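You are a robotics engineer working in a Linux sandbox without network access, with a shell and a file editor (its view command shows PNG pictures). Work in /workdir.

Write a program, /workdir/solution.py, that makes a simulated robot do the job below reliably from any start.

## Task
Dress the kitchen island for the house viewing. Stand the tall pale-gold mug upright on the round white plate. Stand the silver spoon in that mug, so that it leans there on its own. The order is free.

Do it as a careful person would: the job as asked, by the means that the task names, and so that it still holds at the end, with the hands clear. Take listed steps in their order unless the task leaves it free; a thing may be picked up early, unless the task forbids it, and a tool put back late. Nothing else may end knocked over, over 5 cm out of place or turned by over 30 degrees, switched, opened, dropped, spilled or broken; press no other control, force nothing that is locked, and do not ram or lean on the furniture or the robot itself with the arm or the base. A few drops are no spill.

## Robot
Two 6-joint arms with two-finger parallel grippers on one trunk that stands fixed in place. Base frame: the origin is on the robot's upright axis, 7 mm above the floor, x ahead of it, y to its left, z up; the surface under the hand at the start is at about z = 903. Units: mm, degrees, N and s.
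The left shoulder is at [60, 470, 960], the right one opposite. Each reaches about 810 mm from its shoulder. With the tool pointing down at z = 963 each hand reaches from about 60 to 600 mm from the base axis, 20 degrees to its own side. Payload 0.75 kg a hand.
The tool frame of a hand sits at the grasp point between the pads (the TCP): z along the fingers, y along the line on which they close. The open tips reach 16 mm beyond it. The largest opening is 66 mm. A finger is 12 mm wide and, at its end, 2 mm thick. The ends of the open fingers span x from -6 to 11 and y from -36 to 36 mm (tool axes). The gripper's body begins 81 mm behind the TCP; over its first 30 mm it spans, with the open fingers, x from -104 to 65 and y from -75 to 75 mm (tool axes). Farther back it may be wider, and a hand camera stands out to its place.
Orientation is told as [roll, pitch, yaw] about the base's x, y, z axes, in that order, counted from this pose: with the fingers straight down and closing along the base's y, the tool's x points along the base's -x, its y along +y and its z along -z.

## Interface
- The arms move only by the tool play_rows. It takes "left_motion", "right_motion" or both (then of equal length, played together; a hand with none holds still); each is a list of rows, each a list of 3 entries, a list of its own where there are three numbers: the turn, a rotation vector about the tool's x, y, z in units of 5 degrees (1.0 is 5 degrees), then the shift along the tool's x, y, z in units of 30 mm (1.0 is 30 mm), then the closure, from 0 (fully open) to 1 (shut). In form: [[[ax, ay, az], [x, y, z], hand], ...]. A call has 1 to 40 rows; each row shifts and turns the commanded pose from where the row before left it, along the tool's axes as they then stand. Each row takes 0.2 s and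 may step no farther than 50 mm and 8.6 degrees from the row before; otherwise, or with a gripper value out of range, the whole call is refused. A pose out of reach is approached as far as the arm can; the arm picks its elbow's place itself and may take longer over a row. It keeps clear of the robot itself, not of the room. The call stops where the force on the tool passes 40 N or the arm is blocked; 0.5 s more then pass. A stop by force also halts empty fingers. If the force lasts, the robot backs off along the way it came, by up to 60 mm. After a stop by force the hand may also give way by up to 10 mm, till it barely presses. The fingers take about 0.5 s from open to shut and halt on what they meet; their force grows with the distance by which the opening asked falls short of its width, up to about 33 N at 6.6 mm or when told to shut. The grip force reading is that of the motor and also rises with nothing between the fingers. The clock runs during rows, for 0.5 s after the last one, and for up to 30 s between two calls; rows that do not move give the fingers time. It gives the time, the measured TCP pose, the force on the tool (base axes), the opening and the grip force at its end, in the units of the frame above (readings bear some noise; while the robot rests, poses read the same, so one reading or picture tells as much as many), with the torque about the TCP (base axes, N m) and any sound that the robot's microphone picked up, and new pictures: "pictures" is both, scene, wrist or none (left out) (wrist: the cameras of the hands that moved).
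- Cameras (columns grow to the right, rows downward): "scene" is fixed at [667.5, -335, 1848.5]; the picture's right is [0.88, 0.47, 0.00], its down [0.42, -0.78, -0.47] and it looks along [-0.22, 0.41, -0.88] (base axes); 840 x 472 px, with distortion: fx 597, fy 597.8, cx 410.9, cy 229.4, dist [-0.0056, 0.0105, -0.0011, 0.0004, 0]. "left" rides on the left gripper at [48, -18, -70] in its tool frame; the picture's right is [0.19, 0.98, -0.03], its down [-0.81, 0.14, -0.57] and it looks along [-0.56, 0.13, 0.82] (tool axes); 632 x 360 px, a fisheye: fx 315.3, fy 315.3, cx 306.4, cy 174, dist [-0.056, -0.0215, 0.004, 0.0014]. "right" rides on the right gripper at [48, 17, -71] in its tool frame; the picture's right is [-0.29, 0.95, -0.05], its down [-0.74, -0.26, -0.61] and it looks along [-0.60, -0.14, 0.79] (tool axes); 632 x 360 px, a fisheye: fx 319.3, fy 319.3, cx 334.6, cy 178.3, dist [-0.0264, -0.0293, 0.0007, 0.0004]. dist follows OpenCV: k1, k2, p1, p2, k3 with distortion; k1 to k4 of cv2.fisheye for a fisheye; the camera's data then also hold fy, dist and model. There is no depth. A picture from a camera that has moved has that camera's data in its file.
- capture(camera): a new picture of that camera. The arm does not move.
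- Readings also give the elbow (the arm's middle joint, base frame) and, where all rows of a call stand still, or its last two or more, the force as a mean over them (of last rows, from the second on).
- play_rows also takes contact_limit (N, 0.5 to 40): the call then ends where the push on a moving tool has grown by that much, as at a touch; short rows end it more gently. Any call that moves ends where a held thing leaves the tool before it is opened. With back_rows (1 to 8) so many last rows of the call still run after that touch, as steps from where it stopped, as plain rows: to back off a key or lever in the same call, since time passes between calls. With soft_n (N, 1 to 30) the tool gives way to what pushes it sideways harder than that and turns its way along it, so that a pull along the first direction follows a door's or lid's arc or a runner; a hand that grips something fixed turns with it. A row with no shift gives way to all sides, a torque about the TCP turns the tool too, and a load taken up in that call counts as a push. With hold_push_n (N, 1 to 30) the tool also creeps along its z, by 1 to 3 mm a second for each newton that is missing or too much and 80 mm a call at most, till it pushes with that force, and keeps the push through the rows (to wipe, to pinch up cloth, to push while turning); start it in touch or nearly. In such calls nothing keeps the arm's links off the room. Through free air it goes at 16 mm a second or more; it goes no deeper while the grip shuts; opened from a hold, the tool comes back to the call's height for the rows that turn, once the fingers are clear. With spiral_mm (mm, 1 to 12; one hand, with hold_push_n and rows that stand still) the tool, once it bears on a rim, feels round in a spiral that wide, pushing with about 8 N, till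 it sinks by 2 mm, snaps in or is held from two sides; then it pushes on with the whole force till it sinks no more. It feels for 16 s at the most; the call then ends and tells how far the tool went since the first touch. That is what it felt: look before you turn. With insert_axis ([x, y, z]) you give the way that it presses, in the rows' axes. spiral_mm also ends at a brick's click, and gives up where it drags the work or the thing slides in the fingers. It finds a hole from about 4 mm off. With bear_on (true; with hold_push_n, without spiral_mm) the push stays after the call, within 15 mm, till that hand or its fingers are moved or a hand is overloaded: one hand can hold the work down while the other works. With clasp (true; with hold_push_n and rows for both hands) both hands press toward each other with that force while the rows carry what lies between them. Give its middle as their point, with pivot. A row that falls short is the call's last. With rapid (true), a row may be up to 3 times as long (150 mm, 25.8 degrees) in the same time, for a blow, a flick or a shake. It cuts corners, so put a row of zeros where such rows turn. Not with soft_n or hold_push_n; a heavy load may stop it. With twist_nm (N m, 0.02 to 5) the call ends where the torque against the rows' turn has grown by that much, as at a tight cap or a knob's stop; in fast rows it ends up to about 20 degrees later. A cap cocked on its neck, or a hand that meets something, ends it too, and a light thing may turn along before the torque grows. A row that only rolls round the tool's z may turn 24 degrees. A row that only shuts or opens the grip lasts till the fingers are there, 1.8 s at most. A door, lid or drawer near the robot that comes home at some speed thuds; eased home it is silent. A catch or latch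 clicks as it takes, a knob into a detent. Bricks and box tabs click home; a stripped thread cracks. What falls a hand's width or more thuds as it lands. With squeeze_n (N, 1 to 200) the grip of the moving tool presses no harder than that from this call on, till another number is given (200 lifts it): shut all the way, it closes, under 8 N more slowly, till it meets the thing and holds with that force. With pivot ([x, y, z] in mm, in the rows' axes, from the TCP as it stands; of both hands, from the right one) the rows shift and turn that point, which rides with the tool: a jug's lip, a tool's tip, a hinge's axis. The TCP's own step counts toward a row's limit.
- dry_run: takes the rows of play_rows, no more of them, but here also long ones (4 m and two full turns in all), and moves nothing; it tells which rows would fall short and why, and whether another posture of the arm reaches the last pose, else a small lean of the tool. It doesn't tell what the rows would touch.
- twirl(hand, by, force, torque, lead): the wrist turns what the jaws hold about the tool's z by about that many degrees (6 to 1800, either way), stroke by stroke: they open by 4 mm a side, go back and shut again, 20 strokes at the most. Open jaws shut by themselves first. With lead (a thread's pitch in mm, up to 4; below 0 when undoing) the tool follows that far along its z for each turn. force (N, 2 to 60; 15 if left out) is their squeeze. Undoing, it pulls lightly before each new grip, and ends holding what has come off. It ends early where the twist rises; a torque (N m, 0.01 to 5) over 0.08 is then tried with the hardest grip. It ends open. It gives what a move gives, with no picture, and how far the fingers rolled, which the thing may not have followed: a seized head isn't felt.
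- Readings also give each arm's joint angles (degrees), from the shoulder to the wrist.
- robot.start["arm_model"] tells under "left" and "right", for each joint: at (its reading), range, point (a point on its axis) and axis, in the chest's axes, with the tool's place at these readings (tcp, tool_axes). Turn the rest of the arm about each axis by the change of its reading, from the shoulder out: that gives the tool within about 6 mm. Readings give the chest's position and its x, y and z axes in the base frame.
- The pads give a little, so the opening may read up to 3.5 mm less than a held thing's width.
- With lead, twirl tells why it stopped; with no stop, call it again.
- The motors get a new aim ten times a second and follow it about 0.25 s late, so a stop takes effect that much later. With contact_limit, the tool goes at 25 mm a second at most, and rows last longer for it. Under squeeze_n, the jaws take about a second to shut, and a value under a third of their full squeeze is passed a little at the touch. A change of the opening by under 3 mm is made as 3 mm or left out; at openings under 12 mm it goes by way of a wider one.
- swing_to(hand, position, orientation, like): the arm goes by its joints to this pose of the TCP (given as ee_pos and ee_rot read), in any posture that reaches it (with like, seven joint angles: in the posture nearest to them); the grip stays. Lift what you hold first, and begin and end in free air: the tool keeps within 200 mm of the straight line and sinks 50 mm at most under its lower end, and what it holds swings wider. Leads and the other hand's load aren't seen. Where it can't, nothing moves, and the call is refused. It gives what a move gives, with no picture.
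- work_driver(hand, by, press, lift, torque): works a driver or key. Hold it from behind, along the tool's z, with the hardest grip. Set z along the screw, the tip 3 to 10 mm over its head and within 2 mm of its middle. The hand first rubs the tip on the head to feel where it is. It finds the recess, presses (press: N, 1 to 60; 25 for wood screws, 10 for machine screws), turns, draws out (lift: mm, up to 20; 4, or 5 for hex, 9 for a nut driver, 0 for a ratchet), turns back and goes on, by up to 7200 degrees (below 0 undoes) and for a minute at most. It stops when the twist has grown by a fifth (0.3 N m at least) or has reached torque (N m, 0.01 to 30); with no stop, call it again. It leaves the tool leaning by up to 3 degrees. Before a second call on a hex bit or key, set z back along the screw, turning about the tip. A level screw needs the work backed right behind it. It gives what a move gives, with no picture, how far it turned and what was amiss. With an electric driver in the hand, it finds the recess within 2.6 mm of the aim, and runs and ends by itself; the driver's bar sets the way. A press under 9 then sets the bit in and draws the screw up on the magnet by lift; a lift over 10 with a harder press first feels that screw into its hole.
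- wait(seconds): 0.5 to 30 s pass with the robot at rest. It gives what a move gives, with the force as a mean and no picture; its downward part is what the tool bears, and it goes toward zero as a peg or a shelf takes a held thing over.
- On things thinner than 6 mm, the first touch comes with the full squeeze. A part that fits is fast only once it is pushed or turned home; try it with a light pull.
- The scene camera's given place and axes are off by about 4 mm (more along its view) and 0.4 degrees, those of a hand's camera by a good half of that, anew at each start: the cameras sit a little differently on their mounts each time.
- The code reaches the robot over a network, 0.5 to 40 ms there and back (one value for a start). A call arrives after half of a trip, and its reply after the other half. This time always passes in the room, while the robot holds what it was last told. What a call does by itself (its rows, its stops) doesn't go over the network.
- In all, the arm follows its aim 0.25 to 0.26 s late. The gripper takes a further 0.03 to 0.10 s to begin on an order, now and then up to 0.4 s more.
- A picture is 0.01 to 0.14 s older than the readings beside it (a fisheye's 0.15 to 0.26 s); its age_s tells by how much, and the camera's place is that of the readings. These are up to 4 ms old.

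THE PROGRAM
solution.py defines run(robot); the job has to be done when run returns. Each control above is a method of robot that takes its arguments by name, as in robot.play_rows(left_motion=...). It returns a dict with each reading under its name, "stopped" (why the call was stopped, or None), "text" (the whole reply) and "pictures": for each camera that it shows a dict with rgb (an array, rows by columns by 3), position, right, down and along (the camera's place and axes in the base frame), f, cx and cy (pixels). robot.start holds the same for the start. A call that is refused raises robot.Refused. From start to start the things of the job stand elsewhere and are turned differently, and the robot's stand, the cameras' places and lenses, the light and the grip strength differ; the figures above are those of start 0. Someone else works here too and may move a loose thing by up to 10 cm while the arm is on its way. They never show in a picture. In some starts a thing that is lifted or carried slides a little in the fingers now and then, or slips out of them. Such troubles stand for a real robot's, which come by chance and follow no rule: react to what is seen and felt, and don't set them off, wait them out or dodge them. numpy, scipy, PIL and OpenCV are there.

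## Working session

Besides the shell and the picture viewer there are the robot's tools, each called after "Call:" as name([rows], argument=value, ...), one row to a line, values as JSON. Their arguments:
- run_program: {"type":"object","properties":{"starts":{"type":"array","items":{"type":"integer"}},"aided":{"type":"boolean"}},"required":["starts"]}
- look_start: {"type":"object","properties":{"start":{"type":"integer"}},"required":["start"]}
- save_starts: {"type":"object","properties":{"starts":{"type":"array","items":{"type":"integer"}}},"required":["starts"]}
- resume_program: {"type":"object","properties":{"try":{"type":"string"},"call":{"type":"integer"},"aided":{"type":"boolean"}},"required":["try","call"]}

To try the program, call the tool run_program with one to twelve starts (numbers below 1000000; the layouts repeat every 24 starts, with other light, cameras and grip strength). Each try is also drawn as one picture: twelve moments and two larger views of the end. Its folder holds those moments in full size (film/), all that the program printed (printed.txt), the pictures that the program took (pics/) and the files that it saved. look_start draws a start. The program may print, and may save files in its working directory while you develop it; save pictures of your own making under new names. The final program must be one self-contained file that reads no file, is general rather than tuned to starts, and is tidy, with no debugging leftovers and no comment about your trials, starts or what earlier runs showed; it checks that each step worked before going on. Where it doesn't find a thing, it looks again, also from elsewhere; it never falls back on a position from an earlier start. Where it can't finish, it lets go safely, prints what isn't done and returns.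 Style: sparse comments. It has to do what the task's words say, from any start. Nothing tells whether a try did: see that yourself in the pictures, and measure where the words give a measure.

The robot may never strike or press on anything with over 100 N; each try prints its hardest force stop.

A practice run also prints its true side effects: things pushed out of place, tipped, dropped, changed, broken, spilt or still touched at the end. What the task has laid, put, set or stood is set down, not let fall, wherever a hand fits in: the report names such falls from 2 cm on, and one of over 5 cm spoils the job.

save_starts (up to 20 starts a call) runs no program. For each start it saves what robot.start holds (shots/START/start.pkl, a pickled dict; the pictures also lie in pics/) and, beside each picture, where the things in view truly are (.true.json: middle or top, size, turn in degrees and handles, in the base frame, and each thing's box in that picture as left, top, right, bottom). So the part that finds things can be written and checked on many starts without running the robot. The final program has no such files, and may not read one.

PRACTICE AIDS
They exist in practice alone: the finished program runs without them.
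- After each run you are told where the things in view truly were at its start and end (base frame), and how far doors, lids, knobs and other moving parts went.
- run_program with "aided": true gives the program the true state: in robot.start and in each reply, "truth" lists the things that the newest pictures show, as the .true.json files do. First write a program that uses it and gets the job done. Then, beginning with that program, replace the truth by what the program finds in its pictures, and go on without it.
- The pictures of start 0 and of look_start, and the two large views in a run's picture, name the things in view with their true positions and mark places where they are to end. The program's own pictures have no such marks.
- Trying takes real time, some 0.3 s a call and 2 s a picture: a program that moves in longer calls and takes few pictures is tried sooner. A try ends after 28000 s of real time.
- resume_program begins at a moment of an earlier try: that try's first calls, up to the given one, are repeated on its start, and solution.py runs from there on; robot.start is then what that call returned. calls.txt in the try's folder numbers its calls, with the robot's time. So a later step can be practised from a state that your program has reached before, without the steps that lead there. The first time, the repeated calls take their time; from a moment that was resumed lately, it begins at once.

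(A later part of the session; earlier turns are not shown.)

```bash
cd /workdir && cat dev/b_vision.py
```

```text
# ------------------------------------------------- shapes, at nominal size

RING = heading(np.arange(0, 360, 10.0))
MUG_HEIGHT, MUG_RIM, MUG_FOOT, MUG_FLOOR = 153.0, 43.7, 29.6, 7.0
MUG_HANDLE = np.array([(39.2, 48.9), (45, 50.8), (52.5, 55), (62.3, 63.9), (70.2, 76.6), (74.3, 92.1),
                       (72.9, 105.8), (66.1, 118.1), (55.3, 124.5), (46.7, 122.5)])
HANDLE_SECTION = np.array([4.4, 7.5, 4.4])
MUG_HULL = np.vstack([RING * MUG_FOOT, RING * MUG_RIM + MUG_HEIGHT * UP, [[79, 0, 92]]])
PLATE_RADIUS, PLATE_HEIGHT, PLATE_FLOOR = 100.0, 19.0, 6.5
# Along the spoon from the middle of its bowl: station, half width, height when lying.
SPOON_SIDE = np.array([(-160, 6.2, 2.5), (-132, 5.9, 3.6), (-104, 4.8, 7.3), (-76, 3.4, 11), (-48, 2.2, 13.6),
                       (-32, 4.5, 14.3), (-24, 13.6, 15.1), (-13, 18.9, 16.2), (0, 20.5, 17.3),
                       (13, 18, 18.4), (24, 12.6, 19.5), (30.5, 7, 20.3), (33.5, 0, 20.6)])
SPOON_END = np.array([-165.0, 0, 2])
BOWL_MIDDLE, BOWL_RADII = np.array([1.0, 0, 17]), np.array([32.0, 20.5, 15])

# Places in the vector of estimates. A thing has x, y and the five below; a hand, a shift and a turn.
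TABLE, MUG, PLATE, SPOON = 0, 1, 8, 15
YAW, SIZE, LIFT, DIP, ROLL = range(2, 7)
ERROR = {"left": slice(22, 28), "right": slice(28, 34)}
UNSEEN = -2000
NAMES = {MUG: "mug", PLATE: "plate", SPOON: "spoon"}
GRIP = {MUG: np.array([74.3, 0, 94.5]), PLATE: np.zeros(3), SPOON: np.array([-101.0, 0, 7.7])}


def frame_of(x, thing):
    """Origin, axes and scale of a thing; it dips and rolls about the point where it is gripped."""
    level, scale = rot_z(x[thing + YAW]), x[thing + SIZE] / 100
    R = level @ rot([x[thing + ROLL], 0, 0]) @ rot_y(x[thing + DIP])
    origin = np.array([x[thing], x[thing + 1], x[TABLE] + x[thing + LIFT]])
    return origin + scale * (level - R) @ GRIP[thing], R, scale


def to_world(x, thing, local):
    origin, R, scale = frame_of(x, thing)
    return origin + scale * np.asarray(local, float) @ R.T


def to_local(x, thing, points):
    origin, R, scale = frame_of(x, thing)
    return (points - origin) @ R / scale


def grip_frame(x, thing):
    return to_world(x, thing, GRIP[thing]), frame_of(x, thing)[1]


def place_of(x, thing):
    return x[thing:thing + 2].copy()


def off_plate(x, place):
    return np.linalg.norm(place - place_of(x, PLATE))


def fallen(x):
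    return frame_of(x, MUG)[1][2, 2] < 0.7


def mug_radius(z):
    return MUG_FOOT + (MUG_RIM - MUG_FOOT) * z / MUG_HEIGHT


def behind_mug(points, eye):
    """Which points (mug's frame) its wall hides from the eye."""
    rays = points[:, None] + unit(eye - points)[:, None] * np.arange(0, 400, 6.0)[:, None]
    z = rays[..., 2]
    inside = np.hypot(rays[..., 0], rays[..., 1]) < mug_radius(z) + 2
    return ((inside[:, 1:] != inside[:, :-1]) & (z[:, 1:] > 0) & (z[:, :-1] < MUG_HEIGHT)).any(1)


def arc(radius, z, angles):
    return heading(angles) * radius + z * UP, heading(angles + 90)


def body_outline(eye):
    facing = bearing(eye)
    half = np.degrees(np.arccos(np.clip(mug_radius(eye[2]) / np.hypot(*eye[:2]), -1, 1)))
    if eye[2] > MUG_HEIGHT:
        parts = [arc(MUG_RIM, MUG_HEIGHT - 1, facing + np.linspace(half + 5, 355 - half, 26)),
                 arc(MUG_RIM - 4, MUG_HEIGHT, facing + np.linspace(-70, 70, 14))]
    else:
        parts = [arc(MUG_RIM - 0.5, MUG_HEIGHT, facing + np.linspace(-half, half, 20) * 0.85)]
    if eye[2] < 0:
        parts.append(arc(MUG_FOOT - 1, 1, facing + np.linspace(half + 5, 355 - half, 12)))
    if half > 15:
        parts.append(arc(MUG_FOOT - 1, 1, facing + np.linspace(-half, half, 12) * 0.8))
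        z = np.linspace(8, MUG_HEIGHT - 8, 16 if half > 45 else 6)[:, None]
        for out in heading(facing + np.array([-half, half])):
            line = out * mug_radius(z) + z * UP
            parts.append((line, unit(np.gradient(line, axis=0))))
    return [np.vstack(column) for column in zip(*parts)]


def handle_outline(eye):
    knots = np.arange(len(MUG_HANDLE))
    r, z = (np.interp(np.arange(0, knots[-1] + 0.1, 0.5), knots, c) for c in MUG_HANDLE.T)
    spine = np.c_[r, 0 * r, z]
    along = unit(np.gradient(spine, axis=0))
    rise = HANDLE_SECTION * unit(HANDLE_SECTION * np.cross(along, eye - spine))
    points, along = np.vstack([spine + rise, spine - rise]), np.vstack([along, along])
    shown = ~behind_mug(points, eye) & (points[:, 0] > mug_radius(points[:, 2]) + 3)
    return points[shown], along[shown]


def spoon_outline(eye):
    knots = np.arange(len(SPOON_SIDE))
    stem, bowl = (np.array([np.interp(np.linspace(*span), knots, c) for c in SPOON_SIDE.T]).T
                  for span in ((0, 4, 18), (5, knots[-1] - 0.3, 13)))
    sight = unit((eye - BOWL_MIDDLE) / BOWL_RADII)
    across = unit(np.cross(sight, UP))
    belly = heading(np.linspace(25, 155, 10))[:, :2] @ [across, np.cross(sight, across)]
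    lines = [stem, stem * [1, -1, 1], np.vstack([bowl, bowl[::-1] * [1, -1, 1]]),
             BOWL_MIDDLE + BOWL_RADII * belly, SPOON_END + np.linspace([0, -3, 0], [0, 3, 0], 5)]
    return np.vstack(lines), np.vstack([unit(np.gradient(line, axis=0)) for line in lines])


def outline(x, thing, eye, handle=True):
    """Points and tangents, in the thing's frame, of the edges that show from the eye."""
    eye_at_mug = to_local(x, MUG, eye)
    if thing == MUG:
        parts = [body_outline(eye_at_mug)] + ([handle_outline(eye_at_mug)] if handle else [])
        return [np.vstack(column) for column in zip(*parts)]
    if thing == PLATE:
        points, along = arc(PLATE_RADIUS, PLATE_HEIGHT, np.arange(0, 360, 6.0))
    else:
        points, along = spoon_outline(to_local(x, SPOON, eye))
    shown = ~behind_mug(to_local(x, MUG, to_world(x, thing, points)), eye_at_mug)
    return points[shown], along[shown]


# ---------------------------------------------------------------- pictures

def sample(image, uv):
    uv = np.asarray(uv, np.float32)
    flat = uv.reshape(-1, uv.shape[-2], 2)
    out = cv2.remap(image, flat[..., 0], flat[..., 1], cv2.INTER_LINEAR)
    return out.reshape(uv.shape[:-1] + image.shape[2:])


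def edge_tensor(lab):
    """Per pixel: the colour gradient's power, and its direction as a doubled angle."""
    gx, gy = (cv2.Sobel(lab, cv2.CV_32F, *d, scale=1 / 8) for d in ((1, 0), (0, 1)))
    return np.dstack([(gx * gx + gy * gy).sum(2), (gx * gx - gy * gy).sum(2), 2 * (gx * gy).sum(2)])


def doubled(normal):
    nx, ny = normal[..., 0], normal[..., 1]
    return np.stack([nx * nx - ny * ny, 2 * nx * ny], -1)


def level_grid(z):
    return np.stack(np.meshgrid(np.arange(200, 1000, 2.0), np.arange(-850, 1000, 2.0), [z]), -1)[:, :, 0]


class View:
    """One picture with its camera, its edges, and the parts of it that the robot leaves free."""

    def __init__(self, name, picture, arms, x):
        self.name, self.lens = name, picture
        self.position = np.array(picture["position"], float)
        self.axes = np.array([picture[k] for k in ("right", "down", "along")], float)
        self.pivot = arms[name][0] if name in arms else None
        lab = cv2.cvtColor(np.float32(picture["rgb"]) / 255, cv2.COLOR_RGB2Lab)
        self.lab = cv2.GaussianBlur(lab * np.float32([1, 1.4, 1.4]), (0, 0), 0.8)
        self.free = np.zeros(lab.shape[:2], np.float32)
        self.free[3:-3, 3:-3] = 1
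        if name in arms:
            v, u = np.indices(lab.shape[:2])
            self.free[np.hypot(u - picture["cx"], v - picture["cy"]) > 0.92 * picture["f"]] = 0
        for hand, (p, R, opening) in arms.items():
            error = x[ERROR[hand]]
            hulls = arm_hulls(hand, p + error[:3], rot(error[3:]) @ R, opening)
            for hull in hulls[:2 * len(FINGER_HULLS)] if hand == name else hulls:
                self.cover(self.free, x, hull)
        self.free = cv2.erode(self.free, np.ones((7, 7)))
        self.tensor = edge_tensor(self.lab)
        self.grain = float(np.clip(4 * np.median(self.tensor[..., 0]), 0.35, 3.0))
        field = self.tensor[..., 1:] * (self.free / (self.tensor[..., 0] + self.grain))[..., None]
        self.field = cv2.GaussianBlur(field, (0, 0), 1.2 if self.pivot is None else 2.0)

    def cover(self, mask, x, hull):
        eye, axes = self.camera(x)
        hull = hull[unit(hull - eye) @ axes[2] > (0.5 if self.pivot is None else 0.05)]
        if len(hull) > 2:
            cv2.fillConvexPoly(mask, cv2.convexHull(np.int32(self.project(x, hull).round())), 0)

    def without_rims(self, x):
        view = copy.copy(self)
        view.free = self.free.copy()
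        for thing, radius, z in ((MUG, MUG_RIM - 2, MUG_HEIGHT), (PLATE, PLATE_RADIUS, PLATE_HEIGHT)):
            uv = self.project(x, to_world(x, thing, RING * radius + z * UP))
            width = 4 + 2.5 * np.ptp(uv, axis=0).max() / radius
            cv2.polylines(view.free, [np.int32(uv.round())], True, 0, int(min(width, 12)))
        return view

    def camera(self, x):
        if self.pivot is None:
            return self.position, self.axes
        error = x[ERROR[self.name]]
        E = rot(error[3:])
        return self.pivot + error[:3] + E @ (self.position - self.pivot), self.axes @ E.T

    def project(self, x, points):
        eye, axes = self.camera(x)
        a, b, depth = np.moveaxis((points - eye) @ axes.T, -1, 0)
        k = self.lens["dist"]
        if self.lens["model"] == "fisheye":
            r = np.hypot(a, b) + 1e-9
            t = np.arctan2(r, depth)
            s = np.minimum(t, 1.2) ** 2
            gain = t * (1 + s * (k[0] + s * (k[1] + s * (k[2] + s * k[3])))) / r
            u, v = a * gain, b * gain
        else:
            a, b = a / np.maximum(depth, 1), b / np.maximum(depth, 1)
            s = np.minimum(a * a + b * b, 1.0)
            gain = 1 + s * (k[0] + s * (k[1] + s * k[4]))
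            u = a * gain + 2 * k[2] * a * b + k[3] * (s + 2 * a * a)
            v = b * gain + 2 * k[3] * a * b + k[2] * (s + 2 * b * b)
        return np.stack([self.lens["f"] * u + self.lens["cx"], self.lens["fy"] * v + self.lens["cy"]], -1)

    def trace(self, x, thing, handle=True):
        """A thing's outline: its own points, their pixels and the normals there."""
        local, along = outline(x, thing, self.camera(x)[0], handle)
        uv = self.project(x, to_world(x, thing, local))
        tangent = unit(self.project(x, to_world(x, thing, local + along)) - uv)
        return local, uv, tangent[:, ::-1] * [-1, 1]

    def nearest_edges(self, uv, normal, reach, darker_outside=False):
        """Along each normal: the offset of the likeliest edge, and how well it fits (0 to 1)."""
        steps = np.arange(-2.5 * reach - 1, 2.5 * reach + 1.1, 0.25)
        where = uv[:, None] + steps[:, None] * normal[:, None]
        tensor = sample(self.tensor, where)
        across = (tensor[..., 1:] * doubled(normal)[:, None]).sum(2)
        power = cv2.GaussianBlur(tensor[..., 0] + across, (7, 1), 1.5)
        crest = (power >= np.roll(power, 1, 1)) & (power > np.roll(power, -1, 1))
        crest[:, [0, -1]] = False
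        if darker_outside:
            crest &= np.gradient(sample(self.lab, where)[..., 0], axis=1) < 0
        fit = np.maximum(across, 0) / (tensor[..., 0] + self.grain) * crest * sample(self.free, where)
        fit *= np.exp(-0.5 * (steps / reach) ** 2)
        peak = (fit * np.maximum(power, 0) ** 0.15).argmax(1)
        return steps[peak], fit[np.arange(len(uv)), peak]

    def clutter(self, x):
        """Share of the lying spoon's surroundings that is not plain."""
        stations = np.linspace(-190, 50, 25)
        around = np.vstack([np.c_[stations, 0 * stations + side, 0 * stations] for side in (-45, -32, 32, 45)])
        uv = self.project(x, to_world(x, SPOON, around))
        colours = sample(self.lab, uv)
        odd = np.linalg.norm(colours - np.median(colours, 0), axis=1) > 14
        return np.mean((odd | (sample(self.tensor, uv)[:, 0] > 6 * self.grain)) * sample(self.free, uv))

    def yellow_bars(self, x):
        """Middle and direction of the yellow patches that are about as large as a mug on its side."""
        grid = level_grid(x[TABLE] + MUG_RIM)
        uv = self.project(x, grid)
        near = (np.linalg.norm(grid[..., :2] - place_of(x, MUG), axis=2) < 450) & (sample(self.free, uv) > 0.5)
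        if not near.any():
            return
        yellow = sample(self.lab, uv)[..., 2]
        for excess in (7, 14):
            patches = np.uint8(near & (yellow > np.percentile(yellow[near], 40) + excess))
            _, labels, stats, _ = cv2.connectedComponentsWithStats(cv2.erode(patches, np.ones((9, 9))))
            for label in np.flatnonzero((stats[:, 4] > 600) & (stats[:, 4] < 6000)):
                points = grid[labels == label][:, :2]
                yield points.mean(0), bearing(np.linalg.eigh(np.cov(points.T))[1][:, 1])

    def candidates(self, x, thing, count=4):
        """Likely places of a thing, from the picture laid flat at the height of its rim."""
        grid = level_grid(x[TABLE] + {MUG: MUG_HEIGHT * x[MUG + SIZE] / 100, PLATE: PLATE_HEIGHT, SPOON: 12}[thing])
        uv, free = self.project(x, grid), self.free
        if thing == SPOON:
            free = self.without_rims(x).free
            self.cover(free, x, to_world(x, MUG, np.vstack([RING * 38, RING * 50 + MUG_HEIGHT * UP])))
        tensor = edge_tensor(sample(self.lab, uv))
        tensor *= (sample(free, uv) / (tensor[..., 0] + 2 * self.grain))[..., None]
        offsets = np.dstack(np.meshgrid(*[np.arange(-126, 127, 2.0)] * 2))
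        r = np.linalg.norm(offsets, axis=2)
        if thing == SPOON:
            bowl, around = r < 20, (r > 42) & (r < 62)
            score = cv2.filter2D(tensor[..., 0], -1, bowl / bowl.sum() - around / around.sum())
        else:
            score = 0
            for radius in np.arange(34, 50, 3) if thing == MUG else np.arange(84, 122, 3):
                ring = np.exp(-0.5 * ((r - radius) / 1.5) ** 2)
                kernel = doubled(unit(offsets)) * (ring / ring.sum())[..., None]
                score = np.maximum(score, sum(cv2.filter2D(tensor[..., i + 1], -1, kernel[..., i])
                                              for i in (0, 1)))
        places = []
        for _ in range(count):
            row, column = np.unravel_index(score.argmax(), score.shape)
            places.append(grid[row, column, :2])
            cv2.circle(score, (int(column), int(row)), 15, -1, -1)
        return places


def mount_offset(picture, p, R, opening):
    """How far a hand's camera sits from its stated place (tool axes), from its view of the fingers."""
    view, lines = View("fingers", picture, {}, None), []
    for edges in on_both_fingers(FINGER_EDGES, opening):
        uv = view.project(None, p + edges @ R.T)
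        du, dv = (uv[:, -1] - uv[:, 0]).mean(0)
        lines.extend(edges[np.argsort(uv[:, -1] @ [-dv, du])[[0, -1]]])
    offset = np.zeros(3)
    for span in (7, 1.5):
        offsets = offset + box(*[(-span, span)] * 3, 15)
        uv = view.project(None, p + (np.array(lines) - offsets[:, None, None]) @ R.T)
        score = -(sample(view.field, uv) * doubled(unit(np.gradient(uv, axis=2)))).sum(3).mean((1, 2))
        offset = offsets[score.argmax()]
    return offset if score.max() > 0.5 else np.zeros(3)


class Belief:
    """Estimates of the things and of the hands' pose errors, with their covariance."""

    HAND_SPREAD = np.array([9, 9, 9, 3.2, 3.2, 3.2])

    def __init__(self, x=None, cov=None):
        if x is None:
            x = np.r_[908, np.tile([UNSEEN, 0, 0, 96, 0, 0, 0], 3), np.zeros(12)]
            cov = np.diag(np.r_[8, np.tile([1, 1, 1, 6, 0.1, 0.1, 0.1], 3), np.tile(self.HAND_SPREAD, 2)] ** 2)
            x[SPOON + SIZE] -= 2.7
            cov[MUG + SIZE, SPOON + SIZE] = cov[SPOON + SIZE, MUG + SIZE] = 34
        self.x, self.cov, self.score, self.evidence = x.astype(float), cov.copy(), 0.0, 0.0

    def copy(self):
        return Belief(self.x, self.cov)

    def reset(self, index, values, spreads):
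        index = np.arange(index, index + len(values))
        self.x[index] = values
        self.cov[index, :] = self.cov[:, index] = 0
        self.cov[index, index] = np.square(spreads)
        return self

    def loosen(self, index, spreads):
        index = np.arange(index, index + len(spreads))
        self.cov[index, index] += np.square(spreads)
        return self

    def spread(self, index):
        return np.sqrt(self.cov[index, index])

    def forget(self, hand):
        self.reset(ERROR[hand].start, np.zeros(6), self.HAND_SPREAD)

    def drift(self, hand, distance):
        """The farther a hand has moved, the less is known about its error."""
        keep = np.ones(len(self.x))
        keep[ERROR[hand]] = np.exp(-distance / 2500)
        self.cov *= np.outer(keep, keep)
        self.loosen(ERROR[hand].start, self.HAND_SPREAD * np.sqrt(1 - keep[ERROR[hand]] ** 2))

    def put(self, thing, frame, shift, turn, tilt):
        """A copy with the thing's grip frame there, and that much doubt about it."""
        yaw, roll, dip = Rotation.from_matrix(frame[1]).as_euler("ZXY", degrees=True)
        x, y, z = frame[0] - rot_z(yaw) @ GRIP[thing] * self.x[thing + SIZE] / 100
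        result = self.copy().reset(thing, [x, y, yaw], [shift, shift, turn])
        return result.reset(thing + LIFT, [z - self.x[TABLE], dip, roll], [shift, tilt, tilt])

    def jacobian(self, view, thing, local, x):
        active = [TABLE] + [i for i in range(thing, thing + 7) if self.spread(i) > 0.11]
        active += range(len(x))[ERROR[view.name]] if view.name in ERROR else []
        uv = view.project(x, to_world(x, thing, local))
        J = np.zeros(uv.shape + x.shape)
        for i in active:
            y = x.copy()
            y[i] += 0.05
            J[..., i] = (view.project(y, to_world(y, thing, local)) - uv) / 0.05
        return J

    def refined(self, view, thing, x, handle=True):
        """The belief after snapping the outline, from x on, to the picture's edges."""
        prior, result = np.linalg.inv(self.cov), self.copy()
        blur = 1.0 if view.pivot is None else 1.5
        for reach in blur * np.array([4, 3, 2.5, 2, 1.5, 1.5, 1.2]):
            local, uv, normal = view.trace(x, thing, handle)
            if len(uv) < 15:
                return self.copy()
            offset, fit = view.nearest_edges(uv, normal, reach, thing == PLATE)
            J = np.einsum("nk,nki->ni", normal, self.jacobian(view, thing, local, x))
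            weighted = J.T * fit / (1.8 * blur) ** 2
            result.cov = np.linalg.inv(prior + weighted @ J)
            x = x + result.cov @ (weighted @ offset - prior @ (x - self.x))
        surprise = (x - self.x) @ prior @ (x - self.x)
        shown = max(sample(view.free, uv).sum(), 0.45 * len(uv), 25)
        result.x, result.score = x, fit.sum() / shown - 0.004 * surprise
        result.evidence = (result.score - 0.35) * shown
        return result

    def matched(self, view, thing, handle=True, shapes=40):
        """The best belief from a search of the picture as wide as the present doubt."""
        local, uv, _ = view.trace(self.x, thing, handle)
        if len(uv) < 15 or sample(view.free, uv).sum() < 8:
            return self.copy()
        middle = np.average(local, 0, sample(view.free, uv) + 1e-3)[None]
        if self.spread(thing + YAW) > 30:
            middle[0, :2] = 0
        J = self.jacobian(view, thing, middle, self.x)[0]
        doubt = J @ self.cov @ J.T + np.eye(2)
        gain = self.cov @ J.T @ np.linalg.inv(doubt)
        pitch = 2.0 if view.pivot is None else 3.0
        spans = np.minimum(np.ceil(3.3 * np.sqrt(np.diag(doubt)) / pitch), 35)
        shifts = pitch * np.stack(np.meshgrid(*[np.arange(-n, n + 1) for n in spans]), -1).reshape(-1, 2)
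        penalty = 0.006 * ((shifts @ np.linalg.inv(doubt)) * shifts).sum(1)
        draws = np.random.default_rng(0).standard_normal((shapes, len(self.x)))
        draws = draws @ np.linalg.cholesky(self.cov - gain @ J @ self.cov + 1e-6 * np.eye(len(self.x))).T
        draws[0] = 0
        if self.spread(thing + YAW) > 30:
            draws[:, thing + YAW] = np.linspace(-180, 180, shapes, endpoint=False)
        found = []
        for x in self.x + draws:
            _, uv, normal = view.trace(x, thing, handle)
            if len(uv) >= 15:
                field = sample(view.field, np.float32(uv) + np.float32(shifts[:, None]))
                score = field.reshape(len(shifts), -1) @ np.float32(doubled(normal).ravel()) / len(uv) - penalty
                found.append((score.max(), x + gain @ shifts[score.argmax()]))
        found.sort(key=lambda item: -item[0])
        return best_of(self.refined(view, thing, x, handle) for _, x in found[:6])

    def discovered(self, view, thing):
        """The best belief from a search of the whole picture, wherever the thing was before."""
        tries = []
        for place in view.candidates(self.x, thing):
            guess = self.copy().reset(thing, [*place, 0], [7, 7, 1 if thing == PLATE else 200])
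            guess.reset(thing + LIFT, [0, 0, 0], [0.5, 1, 4] if thing == SPOON else [0.1] * 3)
            if thing != PLATE and off_plate(self.x, place) < PLATE_RADIUS + 20:
                tilt = 1 if off_plate(self.x, place) < 25 else 4
                guess.loosen(thing + LIFT, [tilt] * 3).x[thing + LIFT] = PLATE_FLOOR
            tries.append(guess.matched(view, thing, False, 180 if thing == SPOON else 10))
            if thing == SPOON:
                tries[-1].score -= 0.5 * view.clutter(tries[-1].x)
            if self.x[thing] > UNSEEN + 1:
                tries[-1].score -= max(np.linalg.norm(place - place_of(self.x, thing)) - 300, 0) / 1500
        return best_of(tries).with_handle(view) if thing == MUG else best_of(tries)

    def with_mug_fallen(self, view):
        """The best belief in which the mug lies on its side, with the handle on the island."""
        tries, scale = [self.copy()], self.x[MUG + SIZE] / 100
        for place, direction in view.yellow_bars(self.x):
            middle = np.append(place, self.x[TABLE] + scale * mug_radius(MUG_HEIGHT / 2))
            for turn, roll in product((0, 180), (63, -63)):
                R = rot_z(direction + turn) @ rot_y(84.7) @ rot_z(roll)
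                frame = middle + scale * R @ (GRIP[MUG] - MUG_HEIGHT / 2 * UP), R
                tries.append(self.put(MUG, frame, 3, 12, 3).loosen(MUG, [15, 15]).matched(view, MUG))
        return max(tries, key=lambda belief: belief.evidence)

    def with_spoon_in_mug(self, view):
        """The best belief in which the spoon leans on the mug's rim."""
        rim = to_world(self.x, MUG, MUG_HEIGHT * UP)
        radius = (MUG_RIM - 7) * self.x[MUG + SIZE] / 100
        guesses = [self.put(SPOON, (rim - radius * heading(yaw), rot_z(yaw + skew) @ rot_y(76)), 3, 0.1, 3)
                   for yaw in np.arange(0, 360, 10.0) for skew in (-12, 12)]
        view = view.without_rims(self.x)
        return best_of(guess.refined(view, SPOON, guess.x) for guess in guesses)

    def with_handle(self, view):
        """Turn the mug's handle to where the picture shows it, else to where it would be hidden."""
        yaws, evidence = np.arange(0, 360, 4.0), []
        for yaw in yaws:
            x = self.x.copy()
            x[MUG + YAW] = yaw
            body = len(view.trace(x, MUG, False)[0])
            _, uv, normal = view.trace(x, MUG)
            fit = view.nearest_edges(uv, normal, 1.5 if view.pivot is None else 2.5)[1]
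            evidence.append((fit - 0.35 * sample(view.free, uv))[body:].sum())
        odds = np.exp(1.5 * (np.array(evidence) - max(evidence)))
        yaw = bearing(odds @ heading(yaws))
        spread = np.sqrt(np.average(wrap(yaws - yaw) ** 2, weights=odds))
        result = self.copy().reset(MUG + YAW, [yaw], [spread + 5])
        if max(evidence) > 4:
            result = result.refined(view, MUG, result.x)
        result.score = self.score
        return result


def best_of(beliefs):
    return max(beliefs, key=lambda belief: belief.score)
```

```bash
cd /workdir && cat dev/c_motion.py
```

```text
# ------------------------------------------------------------------ motion

JOINT_LOW = np.array([-130, -90, 37, -150, 12, -166])
JOINT_HIGH = np.array([130, 66, 168, 150, 121, 166])
JOINT_ENDS = [-170, -100, 30, -173, 0, -173], [170, 69, 175, 173, 125, 173]


def leeway(hand, poses):
    """Degrees by which the joints stay off their limits and off a straight elbow or wrist."""
    q = np.array([inverse(hand, *pose) for pose in poses])
    margins = np.minimum(q - JOINT_LOW, JOINT_HIGH - q)
    straight = q[:, 4] < 28
    margins[straight, 3:] = np.maximum(margins[straight, 3:], margins[straight, 3:] / 10)
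    return margins.min()


def eased(steps):
    s = np.linspace(0, 1, int(1.5 * steps) + 2)[1:]
    return s * s * (3 - 2 * s)


def line(start, goal, step=12.0):
    return [between(start, goal, s) for s in eased(apart(start, goal) / step)]


def joint_line(hand, a, b, pace=1.0):
    return [forward(hand, a + s * (b - a)) for s in eased(np.max(abs(b - a) / [5, 5, 6, 10, 8, 10]) / pace)]


def swept(hand, poses):
    return np.vstack([hull for pose in poses for hull in arm_hulls(hand, *pose, FULL_OPENING)])


def off_mug(x, points, headroom=70, handle=32):
    """Least gap between the points and the mug, with headroom for a spoon in it."""
    local = to_local(x, MUG, points)
    beside = np.hypot(local[:, 0] - np.clip(local[:, 0], 0, handle), local[:, 1]) - 48
    return np.max([beside, local[:, 2] - MUG_HEIGHT - headroom, -local[:, 2]], axis=0).min()


def room(x, hand, poses):
    """Least gap between the arm and the mug or the flat things on the island."""
    points = swept(hand, poses)
    return min(off_mug(x, points), np.maximum(points[:, 2] - x[TABLE] - PLATE_HEIGHT, 230 - points[:, 0]).min())


class Arm:
    """One arm, steered in believed true poses, with the give of its joints made up for."""

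    def __init__(self, job, hand):
        self.job, self.hand = job, hand
        self.order, self.opening, self.trail = self.reading, FULL_OPENING, []
        self.learnt = np.zeros((2, 6))
        self.home = np.array([270.0, 690.0 * SIDE[hand], 1150.0]), aim(25 * SIDE[hand], 80)
        self.mount = mount_offset(job.picture(hand), *self.reading, self.width)

    @property
    def reading(self):
        turn = Rotation.from_euler("xyz", self.job.reply[self.hand + "_ee_rot"], degrees=True)
        return np.array(self.job.reply[self.hand + "_ee_pos"], float), turn.as_matrix() @ TOOL_DOWN

    @property
    def pose(self):
        (p, R), error = self.reading, self.job.x[ERROR[self.hand]]
        return p + error[:3], rot(error[3:]) @ R

    @property
    def width(self):
        return self.job.reply[self.hand + "_width"]

    @property
    def parked(self):
        return apart(self.reading, self.home) < 60

    def joints(self, pose):
        error = self.job.x[ERROR[self.hand]]
        return inverse(self.hand, pose[0] - error[:3], rot(error[3:]).T @ pose[1])

    def lags(self, q):
        """Reading minus order of each joint, while its angle grows and while it shrinks."""
        out = np.sin(np.radians([q[1] + CRANK, q[1] + q[2]])) @ [UPPER_ARM, FOREARM] / 500 - 1
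        return self.learnt + [[-0.2, -0.1 + 1.6 * out, -0.6 - 0.9 * out, 0, 0, 0],
                              [0.2, 2.5 + 3.5 * out, 0.4 - 1.7 * out, 0, 0, 0]]

    def call(self, control, **arguments):
        try:
            reply = self.job.reply = getattr(self.job.robot, control)(**arguments)
        except self.job.robot.Refused as refusal:
            raise Setback(str(refusal)) from refusal
        if reply["stopped"] or "out of reach" in reply["text"]:
            self.order = self.reading
            reason = reply["stopped"] or f"a pose is out of the {self.hand} hand's reach"
            strained = "force" in reason and inverse(self.hand, *self.order)[2] < 52
            raise (Strain if strained else Setback)(reason)

    def play(self, orders, rest=1):
        rows, closure = [], 1 - self.opening / FULL_OPENING
        for p, R in orders:
            shift, turn = p - self.order[0], rotvec(self.order[1].T @ R)
            parts = int(max(np.linalg.norm(shift) / 48, np.linalg.norm(turn) / 8.4)) + 1
            for i in range(parts):
                axes = self.order[1] @ rot(turn * i / parts)
                rows.append([(turn / parts / 5).tolist(), (shift @ axes / parts / 30).tolist(), closure])
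            self.order = p, R
        rows += [[[0, 0, 0], [0, 0, 0], closure]] * rest
        for first in range(0, len(rows), 40):
            self.call("play_rows", **{self.hand + "_motion": rows[first:first + 40]})

    def follow(self, poses, learn=True):
        self.job.belief.drift(self.hand, apart(self.pose, poses[-1]))
        self.trail += poses
        q = inverse(self.hand, *self.reading)
        lag, orders = wrap(q - inverse(self.hand, *self.order)), []
        for pose in poses:
            goal = np.clip(self.joints(pose), *JOINT_ENDS)
            bounds = self.lags(goal)
            lag, q = np.clip(lag - 12 * wrap(goal - q), *bounds), goal
            orders.append(forward(self.hand, np.clip(q - lag, *JOINT_ENDS)))
        self.play(orders)
        if learn:
            miss = np.clip(wrap(inverse(self.hand, *self.reading) - q), -1.5, 1.5)
            self.learnt = np.clip(self.learnt + np.where(lag == bounds, 1.0, 0.5) * miss, -3, 3)

    def move(self, goal, step=12.0, within=2.0):
        for _ in range(4):
            with suppress(Strain):
                self.follow(line(self.pose, goal, step))
            if np.linalg.norm(self.pose[0] - goal[0]) < within:
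                return
        if np.linalg.norm(self.pose[0] - goal[0]) > 2 * within + 3:
            raise Setback(f"the {self.hand} hand does not get to its place")

    def travel(self, goal):
        """Go by the joints through free air, lifting the whole arm as far as the things require."""
        self.job.belief.forget(self.hand)
        start, end = self.joints(self.pose), self.joints(goal)
        routes = []
        for lifts in np.ndindex(3, 3):
            stops = [start, *(q - np.eye(6)[1] * min(15 * n, q[1] - JOINT_LOW[1])
                              for q, n in zip((start, end), lifts)), end]
            route = [pose for a, b in zip(stops, stops[1:]) for pose in joint_line(self.hand, a, b)]
            gaps = [min(room(self.job.x, self.hand, [pose]), 90) for pose in route[::2]]
            routes.append((min(gaps) + 0.3 * np.mean(gaps) - 2 * sum(lifts), route))
        self.opening = FULL_OPENING
        self.follow(best(routes)[1])

    def park(self):
        if not self.parked:
            with suppress(Setback):
                self.travel(self.home)
        if not self.parked or self.job.reply[self.hand + "_joint angles"][5] < 0:
            turn = Rotation.from_matrix(self.home[1] @ TOOL_DOWN).as_euler("xyz", degrees=True)
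            posture = np.insert(inverse(self.hand, *self.home), 2, 0)
            posture[::2] *= -SIDE[self.hand]
            self.call("swing_to", hand=self.hand, position=self.home[0].tolist(), orientation=turn.tolist(),
                      like=posture.tolist())
            self.order = self.home

    def grip(self, opening):
        self.opening, self.trail = opening, [self.pose]
        self.play([], rest=5)

    def touch_down(self, goal, beyond, firmness):
        """Sink to the goal, or at most that far beyond it, till something bears the hand."""
        self.follow(line(self.pose, raised(goal, 22), 6))
        forces = []
        for height in np.arange(18, -beyond - 1, -4):
            self.follow(line(raised(goal, height + 4), raised(goal, height), 3), learn=False)
            forces.append(self.job.reply[self.hand + "_wrist_force"][2])
            stall = self.pose[0][2] - goal[0][2] - height
            if stall > 3 and stall + 0.6 * (forces[-1] - np.median(forces)) > firmness:
                return

    def put_back(self):
        """Take what the hand still holds back along the way that it came."""
        trail = list(self.trail)
        for _ in range(4):
            if self.opening > 0 or self.width < 0.5:
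                return
            trail = trail[:np.argmin([apart(self.pose, pose) for pose in trail]) + 1]
            with suppress(Setback):
                self.follow(line(self.pose, trail[-1], 8) + trail[::-1])
                return

    def let_go(self, opening, way_out):
        """Open the fingers, then back off as far as the arm can."""
        with suppress(Setback):
            self.grip(max(opening, self.opening))
        route = line(self.pose, shifted(self.pose, way_out), 8)
        while len(route) > 1 and leeway(self.hand, route[-1:]) < min(leeway(self.hand, route[:1]), 0) - 18:
            route.pop()
        with suppress(Setback):
            self.follow(route)
```

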